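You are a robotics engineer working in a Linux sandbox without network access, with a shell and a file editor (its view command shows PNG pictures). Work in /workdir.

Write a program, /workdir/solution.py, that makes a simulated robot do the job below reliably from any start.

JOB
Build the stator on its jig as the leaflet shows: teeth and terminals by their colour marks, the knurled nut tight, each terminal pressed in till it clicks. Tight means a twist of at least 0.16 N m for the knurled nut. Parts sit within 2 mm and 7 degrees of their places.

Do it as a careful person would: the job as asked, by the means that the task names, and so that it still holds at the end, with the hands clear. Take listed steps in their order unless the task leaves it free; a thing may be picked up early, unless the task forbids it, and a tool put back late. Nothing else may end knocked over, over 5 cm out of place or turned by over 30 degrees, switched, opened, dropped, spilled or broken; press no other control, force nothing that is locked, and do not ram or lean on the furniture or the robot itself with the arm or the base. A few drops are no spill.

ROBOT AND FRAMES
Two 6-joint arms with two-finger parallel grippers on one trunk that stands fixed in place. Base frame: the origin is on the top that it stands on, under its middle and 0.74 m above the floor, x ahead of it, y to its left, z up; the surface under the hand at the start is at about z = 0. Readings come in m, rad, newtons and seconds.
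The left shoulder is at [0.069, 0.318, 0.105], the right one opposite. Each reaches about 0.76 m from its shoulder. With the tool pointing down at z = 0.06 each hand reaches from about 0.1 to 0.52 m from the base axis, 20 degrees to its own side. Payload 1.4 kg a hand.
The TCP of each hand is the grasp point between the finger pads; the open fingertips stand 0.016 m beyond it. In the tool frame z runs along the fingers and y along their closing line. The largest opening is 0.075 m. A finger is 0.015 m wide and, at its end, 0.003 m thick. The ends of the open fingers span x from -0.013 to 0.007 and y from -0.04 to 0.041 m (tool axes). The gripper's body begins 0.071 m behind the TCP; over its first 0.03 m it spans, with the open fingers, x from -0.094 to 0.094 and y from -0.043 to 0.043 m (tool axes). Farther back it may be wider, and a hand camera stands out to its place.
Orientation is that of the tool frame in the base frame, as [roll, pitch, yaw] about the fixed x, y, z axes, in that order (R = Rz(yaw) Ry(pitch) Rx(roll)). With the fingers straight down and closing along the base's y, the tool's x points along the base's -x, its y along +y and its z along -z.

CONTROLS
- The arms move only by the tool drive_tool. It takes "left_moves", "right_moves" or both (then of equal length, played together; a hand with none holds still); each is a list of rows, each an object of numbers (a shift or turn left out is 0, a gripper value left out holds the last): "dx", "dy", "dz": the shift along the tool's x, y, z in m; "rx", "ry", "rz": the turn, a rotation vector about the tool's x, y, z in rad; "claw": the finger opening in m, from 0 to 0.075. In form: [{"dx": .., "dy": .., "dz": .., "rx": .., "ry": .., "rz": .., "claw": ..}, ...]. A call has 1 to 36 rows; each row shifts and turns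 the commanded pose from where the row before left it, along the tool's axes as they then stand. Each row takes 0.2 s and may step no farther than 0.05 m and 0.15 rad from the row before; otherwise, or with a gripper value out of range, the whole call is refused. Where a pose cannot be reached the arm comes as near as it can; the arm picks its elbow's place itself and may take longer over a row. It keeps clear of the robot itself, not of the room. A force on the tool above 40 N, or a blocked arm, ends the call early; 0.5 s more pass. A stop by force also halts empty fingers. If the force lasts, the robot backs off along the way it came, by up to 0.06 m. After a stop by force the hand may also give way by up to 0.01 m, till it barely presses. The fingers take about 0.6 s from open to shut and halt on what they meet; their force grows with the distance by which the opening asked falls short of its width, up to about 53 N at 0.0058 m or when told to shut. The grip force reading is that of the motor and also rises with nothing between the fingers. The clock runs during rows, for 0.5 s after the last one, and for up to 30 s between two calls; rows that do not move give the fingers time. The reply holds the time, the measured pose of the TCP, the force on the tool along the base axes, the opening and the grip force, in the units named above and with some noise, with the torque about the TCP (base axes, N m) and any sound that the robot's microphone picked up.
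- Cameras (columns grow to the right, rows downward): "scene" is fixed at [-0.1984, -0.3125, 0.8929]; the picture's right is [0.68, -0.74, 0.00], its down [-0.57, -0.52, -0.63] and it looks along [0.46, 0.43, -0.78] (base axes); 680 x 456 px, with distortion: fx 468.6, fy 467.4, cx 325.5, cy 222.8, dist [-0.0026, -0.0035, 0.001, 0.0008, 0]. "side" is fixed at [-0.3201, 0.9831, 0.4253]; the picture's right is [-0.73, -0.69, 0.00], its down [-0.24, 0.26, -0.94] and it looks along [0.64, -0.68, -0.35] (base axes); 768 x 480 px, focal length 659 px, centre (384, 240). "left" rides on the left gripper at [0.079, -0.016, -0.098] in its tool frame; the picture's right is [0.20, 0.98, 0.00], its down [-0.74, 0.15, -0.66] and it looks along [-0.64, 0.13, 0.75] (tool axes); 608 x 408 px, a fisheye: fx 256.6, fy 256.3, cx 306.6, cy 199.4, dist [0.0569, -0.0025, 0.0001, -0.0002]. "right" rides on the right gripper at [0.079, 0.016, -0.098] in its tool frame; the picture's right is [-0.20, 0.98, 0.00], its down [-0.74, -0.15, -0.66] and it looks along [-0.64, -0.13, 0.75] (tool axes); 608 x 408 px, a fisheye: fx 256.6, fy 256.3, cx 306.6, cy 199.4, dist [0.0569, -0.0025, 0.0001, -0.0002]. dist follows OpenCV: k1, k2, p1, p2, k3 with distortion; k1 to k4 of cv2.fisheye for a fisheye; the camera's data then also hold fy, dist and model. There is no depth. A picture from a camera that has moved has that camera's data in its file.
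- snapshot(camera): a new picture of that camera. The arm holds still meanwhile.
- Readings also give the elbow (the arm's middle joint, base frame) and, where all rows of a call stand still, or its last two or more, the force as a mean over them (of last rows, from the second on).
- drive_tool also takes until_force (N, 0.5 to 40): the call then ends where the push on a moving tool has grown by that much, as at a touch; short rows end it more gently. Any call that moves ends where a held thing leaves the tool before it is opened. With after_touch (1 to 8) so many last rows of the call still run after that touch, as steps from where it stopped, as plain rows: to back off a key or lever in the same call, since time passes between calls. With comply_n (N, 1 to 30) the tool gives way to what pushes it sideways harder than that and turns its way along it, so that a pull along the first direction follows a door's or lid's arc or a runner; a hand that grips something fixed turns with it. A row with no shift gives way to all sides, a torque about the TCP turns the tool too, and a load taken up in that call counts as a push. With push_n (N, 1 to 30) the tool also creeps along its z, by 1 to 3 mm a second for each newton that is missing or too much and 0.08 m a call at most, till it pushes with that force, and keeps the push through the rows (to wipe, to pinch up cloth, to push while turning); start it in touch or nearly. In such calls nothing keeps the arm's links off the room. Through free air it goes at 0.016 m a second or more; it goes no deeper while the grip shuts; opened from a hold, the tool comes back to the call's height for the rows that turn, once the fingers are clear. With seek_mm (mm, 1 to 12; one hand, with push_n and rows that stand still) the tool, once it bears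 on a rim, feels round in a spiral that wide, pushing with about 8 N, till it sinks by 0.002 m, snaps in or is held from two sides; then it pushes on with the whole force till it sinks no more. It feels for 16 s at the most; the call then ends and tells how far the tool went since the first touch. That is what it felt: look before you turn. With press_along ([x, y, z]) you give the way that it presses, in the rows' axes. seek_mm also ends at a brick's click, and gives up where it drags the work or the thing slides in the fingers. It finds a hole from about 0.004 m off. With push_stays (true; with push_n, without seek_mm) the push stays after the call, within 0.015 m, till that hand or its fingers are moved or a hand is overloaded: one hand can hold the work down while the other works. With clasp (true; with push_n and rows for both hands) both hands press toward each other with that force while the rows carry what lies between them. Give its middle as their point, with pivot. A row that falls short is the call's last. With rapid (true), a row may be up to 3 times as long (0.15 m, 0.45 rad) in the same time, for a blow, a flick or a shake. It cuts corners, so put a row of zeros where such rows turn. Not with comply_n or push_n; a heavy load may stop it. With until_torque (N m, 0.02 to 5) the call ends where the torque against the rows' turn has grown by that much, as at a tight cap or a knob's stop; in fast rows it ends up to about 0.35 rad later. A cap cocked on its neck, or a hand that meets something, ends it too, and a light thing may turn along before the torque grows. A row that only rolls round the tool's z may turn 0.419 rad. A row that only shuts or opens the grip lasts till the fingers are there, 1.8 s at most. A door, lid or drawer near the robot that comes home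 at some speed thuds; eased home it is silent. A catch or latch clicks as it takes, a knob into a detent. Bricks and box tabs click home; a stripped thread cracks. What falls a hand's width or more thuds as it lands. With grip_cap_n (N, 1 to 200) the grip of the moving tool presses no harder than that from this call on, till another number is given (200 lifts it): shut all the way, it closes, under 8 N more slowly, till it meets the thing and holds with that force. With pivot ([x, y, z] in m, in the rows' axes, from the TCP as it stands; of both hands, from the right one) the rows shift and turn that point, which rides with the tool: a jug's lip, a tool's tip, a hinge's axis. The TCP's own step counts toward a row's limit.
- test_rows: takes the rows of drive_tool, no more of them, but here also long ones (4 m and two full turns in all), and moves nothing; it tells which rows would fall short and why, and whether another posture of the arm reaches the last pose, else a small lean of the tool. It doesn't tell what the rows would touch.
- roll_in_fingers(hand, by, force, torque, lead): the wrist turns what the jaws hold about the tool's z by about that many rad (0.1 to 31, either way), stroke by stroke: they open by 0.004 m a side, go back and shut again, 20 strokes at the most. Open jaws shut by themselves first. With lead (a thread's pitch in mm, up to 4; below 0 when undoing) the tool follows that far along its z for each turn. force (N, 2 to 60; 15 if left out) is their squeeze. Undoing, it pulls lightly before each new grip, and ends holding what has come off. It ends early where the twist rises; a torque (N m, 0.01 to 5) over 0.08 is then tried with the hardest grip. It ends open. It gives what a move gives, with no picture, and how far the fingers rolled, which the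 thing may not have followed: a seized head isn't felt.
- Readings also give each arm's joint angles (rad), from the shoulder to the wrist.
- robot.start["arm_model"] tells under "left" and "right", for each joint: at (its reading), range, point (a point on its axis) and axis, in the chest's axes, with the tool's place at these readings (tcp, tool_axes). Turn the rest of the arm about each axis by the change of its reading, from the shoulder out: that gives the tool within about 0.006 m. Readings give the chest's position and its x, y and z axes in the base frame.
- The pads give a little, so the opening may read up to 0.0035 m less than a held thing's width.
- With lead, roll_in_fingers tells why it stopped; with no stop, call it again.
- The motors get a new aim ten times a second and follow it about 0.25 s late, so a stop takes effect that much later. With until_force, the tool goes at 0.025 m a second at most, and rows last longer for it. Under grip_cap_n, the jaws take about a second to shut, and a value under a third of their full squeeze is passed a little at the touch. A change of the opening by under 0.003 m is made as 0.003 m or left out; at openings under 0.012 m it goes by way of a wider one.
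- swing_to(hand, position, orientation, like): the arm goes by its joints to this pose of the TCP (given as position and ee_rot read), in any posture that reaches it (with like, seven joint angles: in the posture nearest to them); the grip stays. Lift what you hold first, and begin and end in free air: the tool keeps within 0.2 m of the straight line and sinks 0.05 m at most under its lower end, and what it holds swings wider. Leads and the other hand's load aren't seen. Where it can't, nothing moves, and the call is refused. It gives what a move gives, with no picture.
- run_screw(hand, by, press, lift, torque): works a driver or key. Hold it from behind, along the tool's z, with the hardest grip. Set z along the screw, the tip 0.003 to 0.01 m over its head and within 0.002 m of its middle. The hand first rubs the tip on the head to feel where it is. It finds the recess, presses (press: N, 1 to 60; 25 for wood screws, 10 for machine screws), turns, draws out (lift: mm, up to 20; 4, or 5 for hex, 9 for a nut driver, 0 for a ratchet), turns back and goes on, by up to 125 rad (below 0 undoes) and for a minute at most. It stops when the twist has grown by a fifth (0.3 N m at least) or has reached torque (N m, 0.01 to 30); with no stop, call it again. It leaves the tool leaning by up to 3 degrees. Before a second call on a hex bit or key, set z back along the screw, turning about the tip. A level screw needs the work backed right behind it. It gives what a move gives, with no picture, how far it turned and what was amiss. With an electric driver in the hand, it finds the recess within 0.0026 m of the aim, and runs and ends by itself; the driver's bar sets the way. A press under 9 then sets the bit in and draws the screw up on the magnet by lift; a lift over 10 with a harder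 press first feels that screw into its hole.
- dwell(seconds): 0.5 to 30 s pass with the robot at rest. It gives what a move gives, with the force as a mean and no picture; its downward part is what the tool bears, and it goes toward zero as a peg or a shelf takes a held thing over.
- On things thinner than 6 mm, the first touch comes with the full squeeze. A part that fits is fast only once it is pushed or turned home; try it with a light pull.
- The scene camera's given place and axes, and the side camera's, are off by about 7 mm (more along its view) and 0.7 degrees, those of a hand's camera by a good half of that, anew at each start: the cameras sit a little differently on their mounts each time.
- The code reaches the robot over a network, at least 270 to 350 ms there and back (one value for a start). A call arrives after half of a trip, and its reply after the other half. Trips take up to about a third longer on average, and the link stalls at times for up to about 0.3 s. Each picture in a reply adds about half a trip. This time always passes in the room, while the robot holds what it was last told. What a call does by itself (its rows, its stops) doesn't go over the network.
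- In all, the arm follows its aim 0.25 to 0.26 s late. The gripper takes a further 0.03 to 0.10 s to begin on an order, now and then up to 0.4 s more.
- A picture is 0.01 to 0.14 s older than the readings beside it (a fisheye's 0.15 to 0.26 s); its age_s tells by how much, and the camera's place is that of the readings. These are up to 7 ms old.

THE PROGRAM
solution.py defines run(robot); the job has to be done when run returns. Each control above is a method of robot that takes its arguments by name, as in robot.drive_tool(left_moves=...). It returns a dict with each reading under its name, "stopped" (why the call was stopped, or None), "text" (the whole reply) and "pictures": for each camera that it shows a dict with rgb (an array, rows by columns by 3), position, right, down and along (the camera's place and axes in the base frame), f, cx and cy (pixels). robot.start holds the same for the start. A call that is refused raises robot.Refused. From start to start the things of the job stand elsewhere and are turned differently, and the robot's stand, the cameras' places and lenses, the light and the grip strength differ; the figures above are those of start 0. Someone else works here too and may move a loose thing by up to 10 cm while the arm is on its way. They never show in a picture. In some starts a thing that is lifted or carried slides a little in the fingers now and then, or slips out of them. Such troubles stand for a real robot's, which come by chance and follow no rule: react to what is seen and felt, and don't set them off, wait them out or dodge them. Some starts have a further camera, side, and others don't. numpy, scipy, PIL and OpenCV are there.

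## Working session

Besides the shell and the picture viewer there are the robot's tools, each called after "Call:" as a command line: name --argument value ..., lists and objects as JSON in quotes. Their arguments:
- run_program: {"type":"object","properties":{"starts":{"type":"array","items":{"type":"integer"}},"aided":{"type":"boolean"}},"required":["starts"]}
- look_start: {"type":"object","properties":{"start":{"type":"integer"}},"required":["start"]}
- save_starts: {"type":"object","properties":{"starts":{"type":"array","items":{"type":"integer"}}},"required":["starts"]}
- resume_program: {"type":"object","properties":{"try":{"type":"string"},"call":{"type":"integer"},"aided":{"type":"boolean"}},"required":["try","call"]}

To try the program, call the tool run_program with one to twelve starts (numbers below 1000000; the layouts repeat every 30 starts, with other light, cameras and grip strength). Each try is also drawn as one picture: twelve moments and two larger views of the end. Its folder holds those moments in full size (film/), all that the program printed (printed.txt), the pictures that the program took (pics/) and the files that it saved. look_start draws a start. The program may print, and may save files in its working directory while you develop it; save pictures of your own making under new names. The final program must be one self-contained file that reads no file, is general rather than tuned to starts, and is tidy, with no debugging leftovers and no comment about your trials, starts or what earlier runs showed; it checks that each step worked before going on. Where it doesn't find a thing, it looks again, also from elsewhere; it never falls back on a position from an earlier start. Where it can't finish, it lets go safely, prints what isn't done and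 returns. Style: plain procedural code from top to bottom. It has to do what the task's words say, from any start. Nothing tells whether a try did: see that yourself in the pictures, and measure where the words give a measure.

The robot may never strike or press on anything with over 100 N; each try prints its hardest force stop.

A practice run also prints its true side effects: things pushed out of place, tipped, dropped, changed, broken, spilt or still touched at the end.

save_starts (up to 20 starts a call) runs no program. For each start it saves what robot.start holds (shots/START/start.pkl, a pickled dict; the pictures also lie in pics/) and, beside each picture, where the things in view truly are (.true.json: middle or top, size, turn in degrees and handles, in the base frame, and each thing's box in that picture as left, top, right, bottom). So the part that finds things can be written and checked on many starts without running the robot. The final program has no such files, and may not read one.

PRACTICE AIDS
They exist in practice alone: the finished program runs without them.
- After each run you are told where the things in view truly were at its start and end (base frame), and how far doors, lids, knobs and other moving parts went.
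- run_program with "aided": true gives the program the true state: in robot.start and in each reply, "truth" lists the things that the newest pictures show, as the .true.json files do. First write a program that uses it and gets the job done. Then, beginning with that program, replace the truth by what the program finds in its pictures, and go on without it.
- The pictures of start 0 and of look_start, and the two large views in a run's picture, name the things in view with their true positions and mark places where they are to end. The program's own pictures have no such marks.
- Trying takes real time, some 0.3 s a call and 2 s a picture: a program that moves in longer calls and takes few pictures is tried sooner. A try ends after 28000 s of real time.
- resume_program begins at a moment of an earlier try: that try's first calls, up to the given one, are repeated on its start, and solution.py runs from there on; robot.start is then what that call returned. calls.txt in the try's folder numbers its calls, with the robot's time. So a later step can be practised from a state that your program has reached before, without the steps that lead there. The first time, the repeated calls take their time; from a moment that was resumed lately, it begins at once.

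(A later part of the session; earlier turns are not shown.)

Call:
run_program --starts '[36,39,46,47,50,55]' --aided true

```text
start 36: the program ran to its end; ended at 1382 s after 725 calls; force stops 0; side effects: none; picture: runs/038_start36/film.png
truly, at the start (base frame, m): red wound tooth middle [0.047, -0.15, 0.031], turned -142.0 degrees; red wound tooth middle [0.078, -0.046, 0.031], turned -45.0 degrees; yellow wound tooth middle [0.283, -0.674, 0.031], turned -180.0 degrees; yellow wound tooth middle [0.071, 0.171, 0.031], turned -129.0 degrees; blue wound tooth middle [0.069, -0.506, 0.031], turned -17.0 degrees; blue wound tooth middle [0.189, 0.165, 0.031], turned -47.0 degrees; red wound tooth middle [0.407, -0.314, 0.031], turned -12.0 degrees; red wound tooth middle [0.4, -0.146, 0.031], turned -63.0 degrees; yellow wound tooth middle [0.13, -0.134, 0.011], turned 12.0 degrees; yellow wound tooth middle [0.138, -0.646, 0.031], turned 7.0 degrees; blue wound tooth middle [0.362, -0.201, 0.011], turned -16.0 degrees; blue wound tooth middle [0.084, -0.556, 0.031], turned -66.0 degrees; stator sleeve middle [0.342, 0.193, 0.015], turned -164.0 degrees; centring mandrel middle [0.332, -0.049, 0.041], turned -177.0 degrees; connection board middle [0.376, -0.4, 0.008], turned -78.0 degrees; knurled nut middle [0.322, -0.53, 0.01], turned -81.0 degrees
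truly, at the end (base frame, m): red wound tooth middle [0.211, -0.196, 0.046], turned 135.0 degrees; red wound tooth middle [0.269, -0.254, 0.046], turned -45.0 degrees; yellow wound tooth middle [0.201, -0.235, 0.046], turned -164.0 degrees; yellow wound tooth middle [0.2, -0.214, 0.046], turned 165.0 degrees; blue wound tooth middle [0.269, -0.196, 0.046], turned 46.0 degrees; blue wound tooth middle [0.211, -0.254, 0.046], turned -133.0 degrees; red wound tooth middle [0.229, -0.186, 0.046], turned 104.0 degrees; red wound tooth middle [0.251, -0.265, 0.046], turned -74.0 degrees; yellow wound tooth middle [0.279, -0.236, 0.046], turned -14.0 degrees; yellow wound tooth middle [0.28, -0.214, 0.046], turned 17.0 degrees; blue wound tooth middle [0.229, -0.265, 0.046], turned -104.0 degrees; blue wound tooth middle [0.25, -0.186, 0.046], turned 75.0 degrees; stator sleeve middle [0.24, -0.226, 0.039], turned 90.0 degrees; centring mandrel middle [0.392, -0.136, 0.03], turned -71.0 degrees; connection board middle [0.376, -0.4, 0.008], turned -78.0 degrees; knurled nut middle [0.322, -0.53, 0.01], turned -81.0 degrees
the red tooth has slipped out of the fingers
the mandrel has slipped out of the fingers
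the mandrel has slipped out of the fingers
the mandrel isn't where it was seen
the mandrel isn't where it was seen
the mandrel isn't where it was seen
the mandrel isn't where it was seen
the mandrel isn't where it was seen
the mandrel isn't where it was seen
the mandrel isn't where it was seen
the mandrel isn't where it was seen
the mandrel isn't where it was seen
the mandrel isn't where it was seen
the mandrel isn't where it was seen
the mandrel isn't where it was seen
not done ['mandrel', 'board', 'nut', 'tightening', 'blue terminal', 'yellow terminal', 'red terminal', 'setting the board true']

start 39: the program ran to its end; ended at 2114 s after 1150 calls; force stops 0; side effects: none; picture: runs/038_start39/film.png
truly, at the start (base frame, m): red wound tooth middle [0.021, 0.104, 0.031], turned -73.0 degrees; red wound tooth middle [0.354, 0.479, 0.031], turned 140.0 degrees; yellow wound tooth middle [0.388, 0.072, 0.031], turned 52.0 degrees; yellow wound tooth middle [0.158, 0.376, 0.031], turned 39.0 degrees; blue wound tooth middle [0.171, 0.12, 0.031], turned -97.0 degrees; blue wound tooth middle [0.434, 0.235, 0.031], turned 148.0 degrees; red wound tooth middle [0.125, 0.544, 0.031], turned 85.0 degrees; red wound tooth middle [0.118, 0.04, 0.031], turned -95.0 degrees; yellow wound tooth middle [0.288, 0.555, 0.031], turned 31.0 degrees; yellow wound tooth middle [0.291, -0.233, 0.031], turned 48.0 degrees; blue wound tooth middle [0.172, 0.572, 0.031], turned -162.0 degrees; blue wound tooth middle [0.125, 0.179, 0.031], turned -121.0 degrees; stator sleeve middle [0.361, 0.687, 0.015], turned -108.0 degrees; centring mandrel middle [0.437, 0.506, 0.041], turned -173.0 degrees; connection board middle [0.445, -0.122, 0.008], turned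 172.0 degrees; knurled nut middle [0.343, -0.1, 0.01], turned -85.0 degrees
truly, at the end (base frame, m): red wound tooth middle [0.301, 0.186, 0.046], turned -75.0 degrees; red wound tooth middle [0.261, 0.254, 0.046], turned 135.0 degrees; yellow wound tooth middle [0.33, 0.214, 0.046], turned -15.0 degrees; yellow wound tooth middle [0.25, 0.236, 0.046], turned 165.0 degrees; blue wound tooth middle [0.261, 0.196, 0.046], turned -135.0 degrees; blue wound tooth middle [0.319, 0.254, 0.046], turned 45.0 degrees; red wound tooth middle [0.319, 0.196, 0.046], turned -45.0 degrees; red wound tooth middle [0.279, 0.265, 0.046], turned 104.0 degrees; yellow wound tooth middle [0.33, 0.235, 0.046], turned 15.0 degrees; yellow wound tooth middle [0.25, 0.215, 0.046], turned -165.0 degrees; blue wound tooth middle [0.301, 0.265, 0.046], turned 75.0 degrees; blue wound tooth middle [0.279, 0.185, 0.046], turned -105.0 degrees; stator sleeve middle [0.29, 0.224, 0.039], turned 91.0 degrees; centring mandrel middle [0.29, 0.225, 0.065], turned -176.0 degrees; connection board middle [0.29, 0.226, 0.084], turned -88.0 degrees; knurled nut middle [0.29, 0.225, 0.102], turned 84.0 degrees
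the yellow tooth has slipped out of the fingers
the left arm would meet the robot on its way to the yellow tooth
the left arm would meet the robot on its way to the yellow tooth
the left arm would meet the robot on its way to the yellow tooth
the left arm would meet the robot on its way to the yellow tooth
the left arm would meet the robot on its way to the yellow tooth
the left arm would meet the robot on its way to the yellow tooth
the blue tooth has slipped out of the fingers
the right arm would meet the robot on its way to the yellow terminal
the left arm would meet the robot on its way to the yellow terminal
the right arm would meet the robot on its way to the yellow terminal
the red terminal isn't where it was seen
the red terminal isn't where it was seen
the red terminal isn't where it was seen
the red terminal isn't where it was seen
the red terminal isn't where it was seen
the red terminal isn't where it was seen
the red terminal isn't where it was seen
the red terminal isn't where it was seen
the red terminal isn't where it was seen
not done ['red terminal', 'setting the board true']

start 46: the program ran to its end; ended at 483 s after 222 calls; force stops 0; side effects: none; picture: runs/038_start46/film.png
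truly, at the start (base frame, m): red wound tooth middle [0.052, -0.071, 0.031], turned 100.0 degrees; red wound tooth middle [0.354, 0.347, 0.031], turned -176.0 degrees; yellow wound tooth middle [0.458, 0.25, 0.031], turned 162.0 degrees; yellow wound tooth middle [0.131, 0.517, 0.031], turned -94.0 degrees; blue wound tooth middle [0.125, 0.084, 0.031], turned 168.0 degrees; blue wound tooth middle [0.163, 0.243, 0.031], turned -9.0 degrees; red wound tooth middle [0.136, 0.303, 0.031], turned 164.0 degrees; red wound tooth middle [0.365, -0.138, 0.031], turned 120.0 degrees; yellow wound tooth middle [0.173, 0.406, 0.011], turned 134.0 degrees; yellow wound tooth middle [0.161, 0.194, 0.031], turned 30.0 degrees; blue wound tooth middle [0.431, 0.195, 0.031], turned -36.0 degrees; blue wound tooth middle [0.331, 0.122, 0.031], turned 150.0 degrees; stator sleeve middle [0.413, 0.527, 0.015], turned 96.0 degrees; centring mandrel middle [0.421, 0.361, 0.041], turned -110.0 degrees; connection board middle [0.425, 0.055, 0.008], turned 11.0 degrees; knurled nut middle [0.499, -0.121, 0.01], turned 97.0 degrees
truly, at the end (base frame, m): red wound tooth middle [0.279, 0.264, 0.046], turned 105.0 degrees; red wound tooth middle [0.301, 0.185, 0.046], turned -75.0 degrees; yellow wound tooth middle [0.458, 0.25, 0.031], turned 162.0 degrees; yellow wound tooth middle [0.131, 0.517, 0.031], turned -94.0 degrees; blue wound tooth middle [0.125, 0.084, 0.031], turned 168.0 degrees; blue wound tooth middle [0.163, 0.243, 0.031], turned -9.0 degrees; red wound tooth middle [0.136, 0.303, 0.031], turned 165.0 degrees; red wound tooth middle [0.319, 0.196, 0.046], turned -45.0 degrees; yellow wound tooth middle [0.173, 0.406, 0.011], turned 134.0 degrees; yellow wound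 tooth middle [0.161, 0.194, 0.031], turned 30.0 degrees; blue wound tooth middle [0.431, 0.195, 0.031], turned -36.0 degrees; blue wound tooth middle [0.331, 0.122, 0.031], turned 150.0 degrees; stator sleeve middle [0.413, 0.527, 0.015], turned 96.0 degrees; centring mandrel middle [0.421, 0.361, 0.041], turned -110.0 degrees; connection board middle [0.425, 0.055, 0.008], turned 11.0 degrees; knurled nut middle [0.499, -0.121, 0.01], turned 97.0 degrees
the red tooth isn't where it was seen
the red tooth isn't where it was seen
the right arm would meet the robot on its way to the red tooth
the right arm would meet the robot on its way to the red tooth
the right arm would meet the robot on its way to the red tooth
the right arm would meet the robot on its way to the red tooth
the right arm would meet the robot on its way to the red tooth
the right arm would meet the robot on its way to the red tooth
the right arm would meet the robot on its way to the red tooth
the right arm would meet the robot on its way to the red tooth
the right arm would meet the robot on its way to the red tooth
the right arm would meet the robot on its way to the red tooth
the right arm would meet the robot on its way to the red tooth
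the right arm would meet the robot on its way to the red tooth
not done ['red tooth', 'yellow tooth', 'yellow tooth', 'yellow tooth', 'yellow tooth', 'blue tooth', 'blue tooth', 'blue tooth', 'blue tooth', 'sleeve', 'mandrel', 'board', 'nut', 'tightening', 'blue terminal', 'yellow terminal', 'red terminal', 'setting the board true']

start 47: the program ran to its end; ended at 1842 s after 956 calls; force stops 0; side effects: none; picture: runs/038_start47/film.png
truly, at the start (base frame, m): red wound tooth middle [0.492, -0.347, 0.031], turned -66.0 degrees; red wound tooth middle [0.111, 0.159, 0.031], turned 36.0 degrees; yellow wound tooth middle [0.13, -0.401, 0.031], turned 162.0 degrees; yellow wound tooth middle [0.429, 0.074, 0.031], turned -72.0 degrees; blue wound tooth middle [0.044, -0.144, 0.031], turned -98.0 degrees; blue wound tooth middle [0.376, 0.257, 0.031], turned 124.0 degrees; red wound tooth middle [0.164, 0.155, 0.031], turned 172.0 degrees; red wound tooth middle [0.198, -0.439, 0.031], turned -124.0 degrees; yellow wound tooth middle [0.401, 0.164, 0.031], turned -169.0 degrees; yellow wound tooth middle [0.358, 0.168, 0.01], turned -10.0 degrees; blue wound tooth middle [0.479, 0.011, 0.031], turned -125.0 degrees; blue wound tooth middle [0.137, -0.014, 0.031], turned 33.0 degrees; stator sleeve middle [0.353, 0.44, 0.015], turned -105.0 degrees; centring mandrel middle [0.155, 0.318, 0.041], turned 86.0 degrees; connection board middle [0.438, -0.101, 0.008], turned 26.0 degrees; knurled nut middle [0.439, -0.22, 0.01], turned 109.0 degrees
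truly, at the end (base frame, m): red wound tooth middle [0.319, -0.004, 0.046], turned -45.0 degrees; red wound tooth middle [0.279, 0.065, 0.046], turned 105.0 degrees; yellow wound tooth middle [0.329, 0.015, 0.046], turned -15.0 degrees; yellow wound tooth middle [0.329, 0.036, 0.046], turned 15.0 degrees; blue wound tooth middle [0.279, -0.015, 0.046], turned -104.0 degrees; blue wound tooth middle [0.301, 0.065, 0.046], turned 75.0 degrees; red wound tooth middle [0.261, 0.055, 0.046], turned 135.0 degrees; red wound tooth middle [0.301, -0.015, 0.046], turned -74.0 degrees; yellow wound tooth middle [0.25, 0.014, 0.046], turned -165.0 degrees; yellow wound tooth middle [0.25, 0.036, 0.046], turned 165.0 degrees; blue wound tooth middle [0.319, 0.054, 0.046], turned 44.0 degrees; blue wound tooth middle [0.26, -0.004, 0.046], turned -135.0 degrees; stator sleeve middle [0.29, 0.024, 0.039], turned 90.0 degrees; centring mandrel middle [0.289, 0.025, 0.065], turned 31.0 degrees; connection board middle [0.29, 0.024, 0.084], turned -90.0 degrees; knurled nut middle [0.289, 0.025, 0.102], turned 53.0 degrees
the red tooth has slipped out of the fingers
the red tooth has slipped out of the fingers
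the sleeve has slipped out of the fingers
the sleeve isn't where it was seen
not done []

start 50: the program ran to its end; ended at 1753 s after 861 calls; force stops 0; side effects: none; picture: runs/038_start50/film.png
truly, at the start (base frame, m): red wound tooth middle [0.377, -0.187, 0.01], turned -149.0 degrees; red wound tooth middle [0.447, 0.144, 0.031], turned -2.0 degrees; yellow wound tooth middle [0.074, 0.054, 0.031], turned -110.0 degrees; yellow wound tooth middle [0.128, 0.097, 0.031], turned -57.0 degrees; blue wound tooth middle [0.148, -0.002, 0.031], turned 56.0 degrees; blue wound tooth middle [0.454, 0.358, 0.031], turned 170.0 degrees; red wound tooth middle [0.365, 0.372, 0.031], turned 124.0 degrees; red wound tooth middle [0.402, -0.009, 0.031], turned -140.0 degrees; yellow wound tooth middle [0.129, 0.166, 0.031], turned 52.0 degrees; yellow wound tooth middle [0.466, 0.032, 0.031], turned 118.0 degrees; blue wound tooth middle [0.359, 0.289, 0.031], turned 155.0 degrees; blue wound tooth middle [0.183, 0.159, 0.031], turned -53.0 degrees; stator sleeve middle [0.308, 0.546, 0.015], turned 125.0 degrees; centring mandrel middle [0.432, 0.23, 0.041], turned 94.0 degrees; connection board middle [0.54, -0.169, 0.008], turned 24.0 degrees; knurled nut middle [0.446, -0.288, 0.01], turned 152.0 degrees
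truly, at the end (base frame, m): red wound tooth middle [0.301, 0.085, 0.046], turned -75.0 degrees; red wound tooth middle [0.319, 0.096, 0.046], turned -45.0 degrees; yellow wound tooth middle [0.33, 0.136, 0.046], turned 15.0 degrees; yellow wound tooth middle [0.25, 0.114, 0.046], turned -165.0 degrees; blue wound tooth middle [0.319, 0.154, 0.046], turned 45.0 degrees; blue wound tooth middle [0.279, 0.085, 0.046], turned -106.0 degrees; red wound tooth middle [0.279, 0.165, 0.046], turned 104.0 degrees; red wound tooth middle [0.26, 0.154, 0.046], turned 135.0 degrees; yellow wound tooth middle [0.25, 0.135, 0.046], turned 165.0 degrees; yellow wound tooth middle [0.33, 0.114, 0.046], turned -15.0 degrees; blue wound tooth middle [0.301, 0.165, 0.046], turned 75.0 degrees; blue wound tooth middle [0.261, 0.096, 0.046], turned -135.0 degrees; stator sleeve middle [0.291, 0.125, 0.039], turned -89.0 degrees; centring mandrel middle [0.291, 0.126, 0.065], turned 86.0 degrees; connection board middle [0.291, 0.126, 0.084], turned -89.0 degrees; knurled nut middle [0.291, 0.126, 0.102], turned -42.0 degrees
the fingers don't get round the red tooth
the red tooth isn't where it was seen
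the red tooth isn't where it was seen
the fingers don't get round the blue terminal
the fingers don't get round the blue terminal
the fingers don't get round the blue terminal
the fingers don't get round the blue terminal
the fingers don't get round the blue terminal
the fingers don't get round the blue terminal
the fingers don't get round the blue terminal
the fingers don't get round the blue terminal
the fingers don't get round the blue terminal
the fingers don't get round the blue terminal
the fingers don't get round the blue terminal
the fingers don't get round the blue terminal
the fingers don't get round the blue terminal
the fingers don't get round the blue terminal
not done ['blue terminal', 'yellow terminal', 'red terminal', 'setting the board true']

start 55: the program ran to its end; ended at 887 s after 423 calls; force stops 0; side effects: none; picture: runs/038_start55/film.png
truly, at the start (base frame, m): red wound tooth middle [0.055, -0.105, 0.031], turned -166.0 degrees; red wound tooth middle [0.374, 0.372, 0.031], turned 172.0 degrees; yellow wound tooth middle [0.139, 0.082, 0.031], turned 74.0 degrees; yellow wound tooth middle [0.05, 0.439, 0.031], turned -39.0 degrees; blue wound tooth middle [0.352, 0.096, 0.031], turned 150.0 degrees; blue wound tooth middle [0.423, 0.674, 0.031], turned -11.0 degrees; red wound tooth middle [0.442, 0.33, 0.031], turned 91.0 degrees; red wound tooth middle [0.454, 0.136, 0.031], turned 82.0 degrees; yellow wound tooth middle [0.461, 0.389, 0.031], turned 145.0 degrees; yellow wound tooth middle [0.135, -0.118, 0.031], turned 87.0 degrees; blue wound tooth middle [0.04, 0.493, 0.031], turned -119.0 degrees; blue wound tooth middle [0.156, 0.216, 0.031], turned -91.0 degrees; stator sleeve middle [0.357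, 0.574, 0.015], turned 3.0 degrees; centring mandrel middle [0.439, 0.246, 0.041], turned -109.0 degrees; connection board middle [0.437, -0.165, 0.008], turned 93.0 degrees; knurled nut middle [0.297, -0.109, 0.01], turned -118.0 degrees
truly, at the end (base frame, m): red wound tooth middle [0.06, -0.044, 0.01], turned -156.0 degrees; red wound tooth middle [0.319, 0.196, 0.046], turned -45.0 degrees; yellow wound tooth middle [0.139, 0.082, 0.031], turned 74.0 degrees; yellow wound tooth middle [0.05, 0.439, 0.031], turned -39.0 degrees; blue wound tooth middle [0.352, 0.096, 0.031], turned 150.0 degrees; blue wound tooth middle [0.423, 0.674, 0.031], turned -11.0 degrees; red wound tooth middle [0.28, 0.264, 0.046], turned 105.0 degrees; red wound tooth middle [0.261, 0.254, 0.046], turned 135.0 degrees; yellow wound tooth middle [0.461, 0.389, 0.031], turned 145.0 degrees; yellow wound tooth middle [0.345, -0.24, 0.031], turned 91.0 degrees; blue wound tooth middle [0.04, 0.493, 0.031], turned -119.0 degrees; blue wound tooth middle [0.156, 0.216, 0.031], turned -91.0 degrees; stator sleeve middle [0.357, 0.574, 0.015], turned 3.0 degrees; centring mandrel middle [0.439, 0.246, 0.041], turned -109.0 degrees; connection board middle [0.437, -0.165, 0.008], turned 93.0 degrees; knurled nut middle [0.297, -0.109, 0.01], turned -118.0 degrees
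the red tooth has slipped out of the fingers
no red tooth is to be seen
no red tooth is to be seen
no red tooth is to be seen
no red tooth is to be seen
no red tooth is to be seen
no red tooth is to be seen
the right arm would meet the robot on its way to the red tooth
the right arm would meet the robot on its way to the red tooth
the right arm would meet the robot on its way to the red tooth
the right arm would meet the robot on its way to the red tooth
the right arm would meet the robot on its way to the red tooth
the right arm would meet the robot on its way to the red tooth
not done ['red tooth', 'yellow tooth', 'yellow tooth', 'yellow tooth', 'yellow tooth', 'blue tooth', 'blue tooth', 'blue tooth', 'blue tooth', 'sleeve', 'mandrel', 'board', 'nut', 'tightening', 'blue terminal', 'yellow terminal', 'red terminal', 'setting the board true']
```

```bash
cd /workdir; cat > show.sh <<'E'
#!/bin/bash
awk -v a=$2 -v b=$3 '{n=substr($1,2)+0; if(n>=a&&n<=b)print}' /workdir/runs/$1/debug.txt | sed 's/np.float64//g; s/array//g' | cut -c1-${4:-200}
E
chmod +x show.sh; n=$(grep -m1 "PLAN.*mandrel" runs/038_start36/debug.txt | sed -E 's/^\[([0-9]+).*/\1/'); ./show.sh 038_start36 $n $((n+62)) | grep -v travel; grep -h "slipped\|left the tool" runs/038_*/debug.txt | cut -c1-170
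```

```text
[513] locate 0.758 (-0.6 0.2 2.5 | -0.1 -0.2 -0.0)
[513] SITS sleeve 0.533 0.688 1646.486 (1.5 -0.3 -0.0 | -0.0 -0.6 0.3) T[0.24,-0.226,0.039]90/0
[513] == checkpoint fitted sleeve t 939.5
[513] PLAN right mandrel [ 0.332 -0.049  0.042] up 20 1.1  FINAL
[515]   call test_rows right {} t None F None w None {'every row is in reach': ''}
[517] inspect mandrel 0.327 0.96 (-0.6 1.5 1.3 | 0.2 0.0 -1.5) T[0.332,-0.049,0.041]-177/0
[518]    home [ 1.  -0.3  0.2]
[519]    home [0.6 1.2 0.8]
[520]    home [1.4 0.1 0.5]
[521]    home [-1.5 -1.1 -1.2]
[522] inspect mandrel 0.313 0.921 (0.4 0.1 0.2 | 0.1 0.1 1.6) T[0.332,-0.049,0.041]-177/0
[522] grip off (-2.3 -0.8 -0.6 | -0.6 -0.3 -1.5)
[523] shut 0.023 0.023 54.1
[525] load 0 [0.45 0.45] [0.94 0.94] (0.9 1.1 0.2 | 2.0 -1.4 0.1)
[526]   call drive_tool right {} t 964.7 F [-0.5, 0.4, 0.6] w 0.0 {'stopped': 'stopped in row 4 (right hand): the held thing left the tool; the commanded pose is now the measured one', 'stopped in row
[526] MISHAP the mandrel has slipped out of the fingers
[537] search [('mandrel', ([ 0.323, -0.095,  0.042]), (0.93))]
[537] PLAN right mandrel [ 0.323 -0.095  0.042] up 12 1.1  FINAL
[538]   call test_rows right {} t None F None w None {'every row is in reach': ''}
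[540] inspect mandrel 0.407 0.86 (1.5 0.1 1.5 | 0.1 -0.2 1.9) T[0.324,-0.095,0.041]-173/0
[541]    home [ 0.6 -1.6  0.3]
[542]    home [-1.1 -0.8  0.6]
[543]    home [0.7 1.  0.7]
[544]    home [-0.1  0.3  0.2]
[545] inspect mandrel 0.327 0.927 (-0.5 0.8 0.1 | 0.1 0.2 1.6) T[0.324,-0.095,0.041]-173/0
[545] grip off (-0.1 0.4 0.0 | -0.7 0.4 -1.5)
[546] shut 0.023 0.023 54.4
[548] load 0 [0.51 0.5 ] [0.95 0.95] (1.2 0.5 -0.2 | 0.6 -1.4 0.1)
[549]   call drive_tool right {} t 1005.2 F [-0.3, -0.6, 1.4] w 0.0 {'stopped': 'stopped in row 4 (right hand): the held thing left the tool; the commanded pose is now the measured one', 'stopped in r
[549] MISHAP the mandrel has slipped out of the fingers
[560] search [('mandrel', ([ 0.38 , -0.135,  0.041]), (0.56))]
[560] PLAN right mandrel [ 0.38  -0.135  0.041] up 12 1.1  FINAL
[561]   call test_rows right {} t None F None w None {'every row is in reach': ''}
[563] inspect mandrel 0.122 0.821 (1.0 -4.6 5.8 | -0.0 0.1 -1.7) T[0.392,-0.135,0.03]-71/90
[563] MISHAP the mandrel isn't where it was seen
[574] search [('mandrel', ([ 0.38 , -0.136,  0.041]), (0.55))]
[574] PLAN right mandrel [ 0.38  -0.136  0.041] up 28 1.1  FINAL
[575]   call test_rows right {} t None F None w None {'every row is in reach': ''}
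[100]   call drive_tool right {} t 196.3 F [2.3, 0.3, -0.1] w 0.0 {'stopped': 'stopped in row 5 (right hand): the held thing left the tool; the commanded pose is now the 
[100] MISHAP the red tooth has slipped out of the fingers
[526]   call drive_tool right {} t 964.7 F [-0.5, 0.4, 0.6] w 0.0 {'stopped': 'stopped in row 4 (right hand): the held thing left the tool; the commanded pose is now the 
[526] MISHAP the mandrel has slipped out of the fingers
[549]   call drive_tool right {} t 1005.2 F [-0.3, -0.6, 1.4] w 0.0 {'stopped': 'stopped in row 4 (right hand): the held thing left the tool; the commanded pose is now th
[549] MISHAP the mandrel has slipped out of the fingers
[251]   call drive_tool left {} t 448.1 F [0.7, 1.5, 1.2] w 0.0 {'stopped': 'stopped in row 5 (left hand): the held thing left the tool; the commanded pose is now the mea
[251] MISHAP the yellow tooth has slipped out of the fingers
[367]   call drive_tool left {} t 625.6 F [-0.3, 0.0, -0.3] w 0.0 {'stopped': 'stopped in row 5 (left hand): the held thing left the tool; the commanded pose is now the m
[367] MISHAP the blue tooth has slipped out of the fingers
[153]   call drive_tool left {} t 291.5 F [-0.4, -0.5, 0.4] w 0.0 {'stopped': 'stopped in row 7 (left hand): the held thing left the tool; the commanded pose is now the m
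[153] MISHAP the red tooth has slipped out of the fingers
[182]   call drive_tool left {} t 365.8 F [0.9, -0.8, 1.7] w 0.0 {'stopped': 'stopped in row 21 (left hand): the held thing left the tool; the commanded pose is now the m
[182] MISHAP the red tooth has slipped out of the fingers
[529]   call drive_tool left {} t 999.4 F [0.0, -0.1, -0.2] w 0.0 {'stopped': 'stopped in row 4 (left hand): the held thing left the tool; the commanded pose is now the m
[529] MISHAP the sleeve has slipped out of the fingers
[151]   call drive_tool left {} t 277.3 F [-0.9, 2.9, -1.7] w 0.0 {'stopped': 'stopped in row 4 (left hand): the held thing left the tool; the commanded pose is now the m
[151] MISHAP the red tooth has slipped out of the fingers
```

```bash
cd /workdir && ./show.sh 038_start46 68 69; ./show.sh 038_start46 160 225 330 | grep -v "travel\|  at \|home\|rim" | sed -E 's/\{\} t None F None w None//' | cut -c1-260
```

```text
[68] jig [0.2929 0.22  ] 0.552
[68] == checkpoint survey t 120.8
[68] missing []
[68] PLAN left red tooth [0.36  0.342 0.03 ] up 2 1.0  FINAL
[69]    travel right 10.0 (0.9 -0.6 -1.7 | 0.1 -0.0 -0.4) [-1. -1. -1.  2.  0. -2.]
[160] locate 0.781 (-1.0 -0.2 0.7 | -0.0 0.1 -0.1)
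[160] SITS red tooth 0.468 0.621 1946.137 (-0.3 0.5 -0.5 | 0.1 -0.1 0.9) T[0.319,0.196,0.046]-45/0
[160] == checkpoint fitted red tooth t 298.6
[160] PLAN left red tooth [0.144 0.297 0.022] lying 58 7.6 (0.6 -4.8 1.1 | -26.0 0.0 15.0) [0.13  0.605 0.   ]
[161]   call test_rows left  {'every row is in reach': ''}
[163] rivals [0.11 0.07 0.19 0.14 0.09 0.07 0.12 0.07 0.11 0.07 0.14 0.15 0.15 0.08 0.14 0.15 0.15] [0.26 0.17 0.19 0.55 0.41 0.28 0.21 0.53 0.5  0.15 0.14 0.48 0.22 0.18 0.2  0.24 0.62]
[163] inspect red tooth 0.154 0.618 (-0.9 1.8 58.7 | 37.9 -167.6 3.5) T[0.135,0.302,0.031]164/2
[163] MISHAP the red tooth isn't where it was seen
[172] search [('red tooth', ([0.119, 0.31 , 0.012]), (0.63))]
[172] PLAN left red tooth [0.119 0.31  0.012] lying 48 4.7 (0.1 1.0 0.0 | 5.0 0.0 -8.7) [0.13  0.605 0.   ]
[173]   call test_rows left  {'every row is in reach': ''}
[175] rivals [0.08 0.07 0.09 0.05 0.06 0.07 0.11 0.06 0.06] [0.55 0.57 0.48 0.37 0.45 0.21 0.45 0.45 0.21]
[175] inspect red tooth 0.084 0.549 (-0.2 -1.2 -10.5 | -1.3 -2.0 -0.4) T[0.136,0.303,0.031]164/0
[175] MISHAP the red tooth isn't where it was seen
[184] search [('red tooth', False, (0.63))]
[209] search [('red tooth', ([0.138, 0.302, 0.03 ]), (0.77))]
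[209] PLAN right red tooth [0.138 0.302 0.03 ] up 22 8.8 (0.1 -1.7 0.1 | -8.7 0.0 5.0) [ 0.355 -0.175  0.   ]
[210]   call test_rows right  {'right hand would fall short': 'row 10, 11, 12 (row 10: the arm would meet the other arm; short by 0.039 m and 0.105 rad; no clear posture reaches the last pose from here)'}
[210] MISHAP the right arm would meet the robot on its way to the red tooth
[210] PLAN right red tooth [0.138 0.302 0.03 ] up 21 9.6 (0.1 -1.7 0.1 | -8.7 0.0 5.0) [ 0.145 -0.13   0.   ]
[211]   call test_rows right  {'right hand would fall short': 'row 10, 11, 12 (row 10: the arm would meet the other arm; short by 0.019 m and 0.035 rad; no clear posture reaches the last pose from here)'}
[211] MISHAP the right arm would meet the robot on its way to the red tooth
[211] PLAN right red tooth [0.138 0.302 0.03 ] up 23 10.4 (0.1 -1.7 0.1 | -8.7 0.0 5.0) [ 0.325 -0.28   0.   ]
[212]   call test_rows right  {'right hand would fall short': 'row 9, 10, 11, 12 (row 9: the arm would meet the other arm; short by 0.003 m and 0.017 rad; no clear posture reaches the last pose from here)'}
[212] MISHAP the right arm would meet the robot on its way to the red tooth
[212] PLAN right red tooth [0.138 0.302 0.03 ] up 21 11.0 (0.1 -1.7 0.1 | -8.7 0.0 5.0) [ 0.145 -0.13   0.   ]
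[213]   call test_rows right  {'right hand would fall short': 'row 10, 11, 12 (row 10: the arm would meet the other arm; short by 0.019 m and 0.035 rad; no clear posture reaches the last pose from here)'}
[213] MISHAP the right arm would meet the robot on its way to the red tooth
[213] PLAN right red tooth [0.138 0.302 0.03 ] up 35 11.6 (-0.6 4.8 1.1 | 26.0 0.0 15.0) [ 0.145 -0.13   0.   ]
[214]   call test_rows right  {'right hand would fall short': 'row 11, 12 (row 11: the arm would meet the other arm; short by 0.021 m and 0.105 rad; no clear posture reaches the last pose from here)'}
[214] MISHAP the right arm would meet the robot on its way to the red tooth
[214] PLAN right red tooth [0.138 0.302 0.03 ] up 23 11.8 (0.1 -1.7 0.1 | -8.7 0.0 5.0) [ 0.325 -0.28   0.   ]
[215]   call test_rows right  {'right hand would fall short': 'row 9, 10, 11, 12 (row 9: the arm would meet the other arm; short by 0.003 m and 0.017 rad; no clear posture reaches the last pose from here)'}
[215] MISHAP the right arm would meet the robot on its way to the red tooth
[215] PLAN right red tooth [0.138 0.302 0.03 ] up 21 12.4 (0.1 -1.7 0.1 | -8.7 0.0 5.0) [ 0.145 -0.13   0.   ]
[216]   call test_rows right  {'right hand would fall short': 'row 10, 11, 12 (row 10: the arm would meet the other arm; short by 0.019 m and 0.035 rad; no clear posture reaches the last pose from here)'}
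[216] MISHAP the right arm would meet the robot on its way to the red tooth
[216] PLAN right red tooth [0.138 0.302 0.03 ] up 35 12.8 (-0.6 4.8 1.1 | 26.0 0.0 15.0) [ 0.145 -0.13   0.   ]
[217]   call test_rows right  {'right hand would fall short': 'row 11, 12 (row 11: the arm would meet the other arm; short by 0.021 m and 0.105 rad; no clear posture reaches the last pose from here)'}
[217] MISHAP the right arm would meet the robot on its way to the red tooth
[217] PLAN right red tooth [0.138 0.302 0.03 ] up 23 13.1 (0.1 -1.7 0.1 | -8.7 0.0 5.0) [ 0.325 -0.28   0.   ]
[218]   call test_rows right  {'right hand would fall short': 'row 9, 10, 11, 12 (row 9: the arm would meet the other arm; short by 0.003 m and 0.017 rad; no clear posture reaches the last pose from here)'}
[218] MISHAP the right arm would meet the robot on its way to the red tooth
[218] PLAN right red tooth [0.138 0.302 0.03 ] up 21 13.7 (0.1 -1.7 0.1 | -8.7 0.0 5.0) [ 0.145 -0.13   0.   ]
[219]   call test_rows right  {'right hand would fall short': 'row 10, 11, 12 (row 10: the arm would meet the other arm; short by 0.019 m and 0.035 rad; no clear posture reaches the last pose from here)'}
[219] MISHAP the right arm would meet the robot on its way to the red tooth
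[219] PLAN right red tooth [0.138 0.302 0.03 ] up 35 14.0 (-0.6 4.8 1.1 | 26.0 0.0 15.0) [ 0.145 -0.13   0.   ]
[220]   call test_rows right  {'right hand would fall short': 'row 11, 12 (row 11: the arm would meet the other arm; short by 0.021 m and 0.105 rad; no clear posture reaches the last pose from here)'}
[220] MISHAP the right arm would meet the robot on its way to the red tooth
[220] PLAN right red tooth [0.138 0.302 0.03 ] up 23 14.5 (0.1 -1.7 0.1 | -8.7 0.0 5.0) [ 0.325 -0.28   0.   ]
[221]   call test_rows right  {'right hand would fall short': 'row 9, 10, 11, 12 (row 9: the arm would meet the other arm; short by 0.003 m and 0.017 rad; no clear posture reaches the last pose from here)'}
[221] MISHAP the right arm would meet the robot on its way to the red tooth
[222] END t 483.1
```

```bash
cd /workdir && ls && wc -l src/*.py && cat build.sh final.sh show.sh && ls runs | tail -20
```

```text
__pycache__
build.sh
data
dev
final.sh
mont.py
mt.py
pics
runs
shots
show.sh
sl.py
solution.py
src
src_ctx6
src_ctx7
src_ctx8
src_ctx9
start0
t1.py
t10.py
t11.py
t12.py
t13.py
t14.py
t15.py
t16.py
t17.py
t18.py
t19.py
t2.py
t20.py
t21.py
t22.py
t23.py
t24.py
t25.py
t26.py
t27.py
t28.py
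t29.py
t3.py
t30.py
t31.py
t32.py
t33.py
t34.py
t35.py
t36.py
t37.py
t4.py
t40.py
t41.py
t42.py
t43.py
t44.py
t45.py
t46.py
t47.py
t48.py
t49.py
t5.py
t50.py
t51.py
t52.py
t53.py
t54.py
t55.py
t56.py
t57.py
t58.py
t59.py
t6.py
t60.py
t61.py
t62.py
t63.py
t64.py
t65.py
t66.py
t67.py
t68.py
t69.py
t7.py
t70.py
t71.py
t72.py
t73.py
t74.py
t8.py
t9.py
v
zt.py
   124 src/a_geometry.py
   122 src/b_models.py
   188 src/c_vision.py
   136 src/d_calibration.py
   322 src/e_finding.py
   313 src/f_motion.py
    80 src/g_survey.py
   192 src/h_planning.py
   198 src/i_handling.py
   182 src/j_building.py
   156 src/k_nut.py
   135 src/l_job.py
  2148 total
#!/bin/bash
cd /workdir; cat src/[a-y]_*.py "$@" > solution.py; python3 -m py_compile solution.py && wc -l solution.py
#!/bin/bash
cd /workdir; cat src/[a-y]_*.py | grep -vE '^\s*(dbg\(|checkpoint\(|SPY\.|TRACE|if .*: dbg\()|# dev$' > solution.py; python3 -m py_compile solution.py && wc -l solution.py; grep -nE 'dbg|SPY|TRACE|checkpoint|truth' solution.py; python3 -m pyflakes solution.py 2>/dev/null
#!/bin/bash
awk -v a=$2 -v b=$3 '{n=substr($1,2)+0; if(n>=a&&n<=b)print}' /workdir/runs/$1/debug.txt | sed 's/np.float64//g; s/array//g' | cut -c1-${4:-200}
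033_start22
033_start23
033_start24
033_start25
033_start26
033_start27
033_start28
033_start29
034_start31
034_start36
034_start38
034_start40
036_start36
037_start0
038_start36
038_start39
038_start46
038_start47
038_start50
038_start55
```

```bash
cd /workdir && cat src/a_geometry.py src/b_models.py
```

```text
import cv2
import numpy as np
from scipy.linalg import block_diag
from scipy.optimize import least_squares
from scipy.spatial import ConvexHull
from scipy.spatial.transform import Rotation

inv, norm = np.linalg.inv, np.linalg.norm
MM = 0.001


# ---------------------------------------------------------------- poses (4 x 4, may be stacked)

def turn(axis, angle):
    c, s = np.cos(angle), np.sin(angle)
    T = np.zeros(np.shape(angle) + (4, 4)) + np.eye(4)
    i, j = (axis + 1) % 3, (axis + 2) % 3
    T[..., i, i], T[..., i, j], T[..., j, i], T[..., j, j] = c, -s, s, c
    return T


def rx(angle):
    return turn(0, angle)


def ry(angle):
    return turn(1, angle)


def rz(angle):
    return turn(2, angle)


def shift(x=0.0, y=0.0, z=0.0):
    p = np.stack(np.broadcast_arrays(x, y, z), -1)
    T = np.zeros(p.shape[:-1] + (4, 4)) + np.eye(4)
    T[..., :3, 3] = p
    return T


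def twist(v):
    """The pose for a shift and a rotation vector."""
    T = shift(*v[:3])
    T[..., :3, :3] = Rotation.from_rotvec(np.array(v[3:6]).T).as_matrix()
    return T


def untwist(T):
    return np.concatenate([T[..., :3, 3], Rotation.from_matrix(T[..., :3, :3]).as_rotvec()], -1)


def apply(T, points):
    return points @ np.swapaxes(T[..., :3, :3], -1, -2) + (T[..., None, :3, 3] if T.ndim > 2 else T[:3, 3])


def unit(v):
    return v / (norm(v, axis=-1, keepdims=True) + 1e-12)


def grid(*axes):
    return np.stack(np.meshgrid(*axes, indexing='ij'), -1).reshape(-1, len(axes))


def compose(A, B):
    """Every pose of A times every pose of B."""
    return (A.reshape(-1, 1, 4, 4) @ B.reshape(1, -1, 4, 4)).reshape(-1, 4, 4)


def around(count):
    return np.arange(count) * 2 * np.pi / count


DOWN = ry(np.pi)


# ---------------------------------------------------------------- the arms

SIDE = {'left': 1.0, 'right': -1.0}
LOW = np.array([-2.583, -1.536, 0.035, -1.536, 0.035, -2.059])
HIGH = np.array([3.019, 2.059, 3.054, 1.536, 3.107, 2.059])
WRIST_TO_TCP = shift(0.044, 0, 0.1662)


def foot(hand):
    return shift(0.06, 0.3 * SIDE[hand])


def links(hand, q):
    """The frames of shoulder, elbow, wrist pitch, wrist centre and tool."""
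    s, q = SIDE[hand], np.moveaxis(q, -1, 0)
    shoulder = foot(hand) @ rz(-s * q[0]) @ shift(0.02, 0, 0.105) @ ry(q[1])
    elbow = shoulder @ shift(z=0.264) @ ry(q[2] - np.pi / 2)
    pitch = elbow @ shift(0.245, 0, 0.06) @ ry(q[3] - np.pi / 2)
    wrist = pitch @ shift(z=-0.074) @ rx(s * (q[4] - np.pi / 2))
    return shoulder, elbow, pitch, wrist, wrist @ rz(s * q[5]) @ DOWN @ WRIST_TO_TCP


def forward(hand, q):
    return links(hand, q)[-1]


def inverse(hand, T):
    """The joint angles for a tool pose; NaN where it is too far."""
    s = SIDE[hand]
    wrist = inv(foot(hand) @ shift(z=0.105)) @ T @ inv(WRIST_TO_TCP)
    x, y, z = np.moveaxis(wrist[..., :3, 3], -1, 0)
    heading = np.arctan2(y, x)
    M = rz(-heading) @ wrist @ DOWN
    pitch = np.arctan2(M[..., 0, 2], M[..., 2, 2])
    r, z = np.hypot(x, y) - 0.02 + 0.074 * np.sin(pitch), z + 0.074 * np.cos(pitch)
    a, b, d = 0.264, np.hypot(0.245, 0.06), np.hypot(r, z)
    with np.errstate(invalid='ignore'):
        q2 = np.arctan2(r, z) - np.arccos((a * a + d * d - b * b) / (2 * a * d))
        q3 = np.arccos((d * d - a * a - b * b) / (2 * a * b)) + np.arctan2(0.06, 0.245)
    q5 = np.pi / 2 - s * np.arcsin(np.clip(M[..., 1, 2], -1, 1))
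    q6 = s * np.arctan2(M[..., 1, 0], M[..., 1, 1])
    return np.stack([-s * heading, q2, q3, pitch + np.pi - q2 - q3, q5, q6], -1)


def slack(q):
    """How far the nearest joint is from its limit; below 0 out of reach."""
    return np.nan_to_num(np.minimum(q - LOW, HIGH - q).min(-1), nan=-1.0)


# ---------------------------------------------------------------- shapes of the things (in mm)

RED, YELLOW, BLUE, COPPER, BRASS, GREEN, STEEL, DARK, METAL, PAPER, BACKGROUND = range(11)
COLOUR_NAMES = ('red', 'yellow', 'blue')
TINT = np.array([[170, 42, 38], [195, 155, 35], [38, 78, 165], [115, 58, 28], [135, 95, 35],
                 [30, 100, 52], [90, 90, 90], [42, 42, 42], [125, 125, 125], [220, 220, 220], [140, 140, 140]], float)


def box(x0, x1, half_y, z0, z1):
    return grid([x0, x1], [-half_y, half_y], [z0, z1])


def lathe(profile, x=0.0, y=0.0, sides=40):
    """The corners of a round body from (radius, height) pairs."""
    return np.array([[x + r * np.cos(a), y + r * np.sin(a), z] for r, z in profile for a in around(sides) + np.pi / sides])


def rod(radius, z0, z1, x=0.0, y=0.0, sides=32):
    return lathe([(radius, z0), (radius, z1)], x, y, sides)


def ring(profile, sides):
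    corners = lathe(profile, sides=sides).reshape(len(profile), sides, 3)
    return [np.r_[corners[:, i - 1], corners[:, i]] for i in range(sides)]


def shape(solids, step=1.5 * MM):
    """Convex solids (corners, material) as planes, with sample points on their edges and faces."""
    planes, edges, owner, skin = [], [], [], []
    rng = np.random.default_rng(0)
    for index, (corners, material) in enumerate(solids):
        hull = ConvexHull(np.array(corners, float) * MM)
        normals = hull.equations[:, :3]
        planes.append(np.unique(hull.equations.round(6), axis=0))
        for k, simplex in enumerate(hull.simplices):
            for j, other in enumerate(hull.neighbors[k]):
                if other > k and normals[k] @ normals[other] < 0.99999:
                    a, b = hull.points[np.delete(simplex, j)]
                    count = max(1, int(norm(b - a) / step + 0.5))
                    edges += [(a + (b - a) * (i + 0.5) / count, (b - a) / count, normals[k], normals[other]) for i in range(count)]
                    owner += [index] * count
            a, b, c = hull.points[simplex]
            count = int(norm(np.cross(b - a, c - a)) / 2 / (2.5 * step) ** 2 + rng.random())
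            skin += [(*(w @ hull.points[simplex]), *normals[k], material) for w in rng.dirichlet([1, 1, 1], count)]
    most = max(map(len, planes))
    skin = np.array(skin)
    return dict(planes=np.array([np.resize(p, (most, 4)) for p in planes]), edges=np.array(edges), owner=np.array(owner),
                material=np.array([m for _, m in solids] + [BACKGROUND]), corners=[np.array(c, float) * MM for c, _ in solids],
                skin=skin[:, :3], normals=skin[:, 3:6], paint=skin[:, 6].astype(int), patch=(2.5 * step) ** 2)


def first_hit(model, eye, rays):
    """Which solid each ray meets first (-1: none), and after how many ray lengths."""
    planes = model['planes']
    slope = (rays @ planes[..., :3].reshape(-1, 3).T).reshape(len(rays), *planes.shape[:2])
    t = -(planes[..., 3] + planes[..., :3] @ eye) / np.where(np.abs(slope) < 1e-12, 1e-12, slope)
    enter, leave = np.where(slope < 0, t, 0).max(2), np.where(slope >= 0, t, np.inf).min(2)
    enter = np.where(enter < leave, enter, np.inf)
    return np.where(np.isfinite(enter.min(1)), enter.argmin(1), -1), enter.min(1)



SIGHT_LINES = unit(grid(*[np.arange(-2, 3)] * 3)[np.abs(grid(*[np.arange(-2, 3)] * 3)).max(1) == 2])


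def part(solids, step=1.5 * MM, count=260):
    """A shape with a few points on its outside, and how much of each shows along every line of sight."""
    model = shape(solids, step)
    planes, lifted = model['planes'], model['skin'] + 0.2 * MM * model['normals']
    bare = np.nonzero((np.einsum('spk,nk->nsp', planes[..., :3], lifted) + planes[..., 3]).max(2).min(1) > 0)[0]
    bare = np.random.default_rng(0).permutation(bare)
    share = np.minimum(1, count / 3 / np.bincount(model['paint'][bare]).clip(1))[model['paint'][bare]]
    chosen = np.random.default_rng(1).random(len(bare)) < share
    bare, area = bare[chosen], model['patch'] / share[chosen]
    dots, normals = model['skin'][bare], model['normals'][bare]
    shows = []
    for line in SIGHT_LINES:
        alike = [model['material'][first_hit(model, line, dots + 1.2 * MM * aside - line)[0]] == model['paint'][bare]
                 for aside in np.linalg.svd(line[None])[2][[1, 2, 1, 2]] * [[1], [1], [-1], [-1]]]
        shows.append(area * np.maximum(normals @ line, 0) * (first_hit(model, line, dots - line)[1] > 0.9995) * np.mean(alike, 0) ** 3)
    corners = np.concatenate(model['corners'])
    extremes = corners[np.unique((corners @ SIGHT_LINES.T).argmax(0))]
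    return dict(model, dots=dots, paint=model['paint'][bare], shows=np.array(shows, np.float32), hull=extremes,
                outer=np.r_[extremes, dots[::2]], middle=(corners.min(0) + corners.max(0)) / 2)


def tooth(colour):
    """A wound tooth, its foot at the origin and its back toward x."""
    back = [(np.sqrt(51.74 ** 2 - y * y) - 39, y, z) for y in np.linspace(-12.75, 12.75, 7) for z in (8.6, 48.2)]
    coil = [(x, side * (1.7 + 4 * np.cos(a)), z + up * 4 * np.sin(a))
            for x in (-4.4, 4.45) for side in (1, -1) for z, up in ((52, 1), (5.3, -1)) for a in (0, 0.5, 1, 1.57)]
    return part([(box(-8.7, -6.4, 7.3, 8.6, 48.2), STEEL), (np.r_[back, grid([6.45], [-11.6, 11.6], [8.6, 48.2])], STEEL),
                 (box(-6.4, -4.4, 7.1, 0, 60.5), colour), (box(4.45, 6.45, 7.2, 0, 60.5), colour),
                 (box(0.75, 4.45, 7.2, 58.7, 60.5), colour), (coil, COPPER)])


def sleeve():
    handles = [np.r_[box(58 * s, 84 * s, 7, 8, 28), box(58 * s, 84 * s, 5, 6, 30), box(58 * s, 86 * s, 5, 8, 28)] for s in (1, -1)]
    return part([(c, METAL) for c in ring([(52.7, 0), (59, 0), (59, 29), (58, 30), (52.7, 30)], 36)] + [(c, DARK) for c in handles], 3 * MM)


def mandrel():
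    return part([(lathe([(29.3, 0), (29.3, 50.5), (28.3, 51.5)]), STEEL),
                 (lathe([(11.4, 51.5), (11.4, 63.5), (10.4, 64.5)], sides=24), METAL), (rod(3.5, 64.5, 82, sides=12), METAL)], 2 * MM)


SOCKETS = {colour: rz(np.radians(angle)) @ shift(0.035) for colour, angle in ((RED, 180), (YELLOW, -60), (BLUE, 60))}


def board():
    sockets = [(rod(6.75, 2, 11.5, *T[:2, 3] / MM, 20), colour) for colour, T in SOCKETS.items()]
    return part([(rod(46.7, 0, 2, sides=48), GREEN), (rod(18.1, 2, 15.3), DARK)] + sockets)


def nut():
    return part([(lathe([(13.4, 4.5), (14.6, 5.7), (14.6, 19.2), (13.4, 20.4)], sides=32), BRASS), (rod(11.2, 0, 4.5), STEEL)])


def terminal(colour):
    """A terminal, the tip of its long pin at the origin."""
    return part([(lathe([(5.85, 8), (5.85, 29), (4.85, 30)], sides=20), colour),
                 (lathe([(1.6, 0), (2.4, 0.8), (2.4, 8)], sides=12), BRASS), (rod(2.1, 30, 34.6, sides=12), BRASS)], 0.8 * MM)
```

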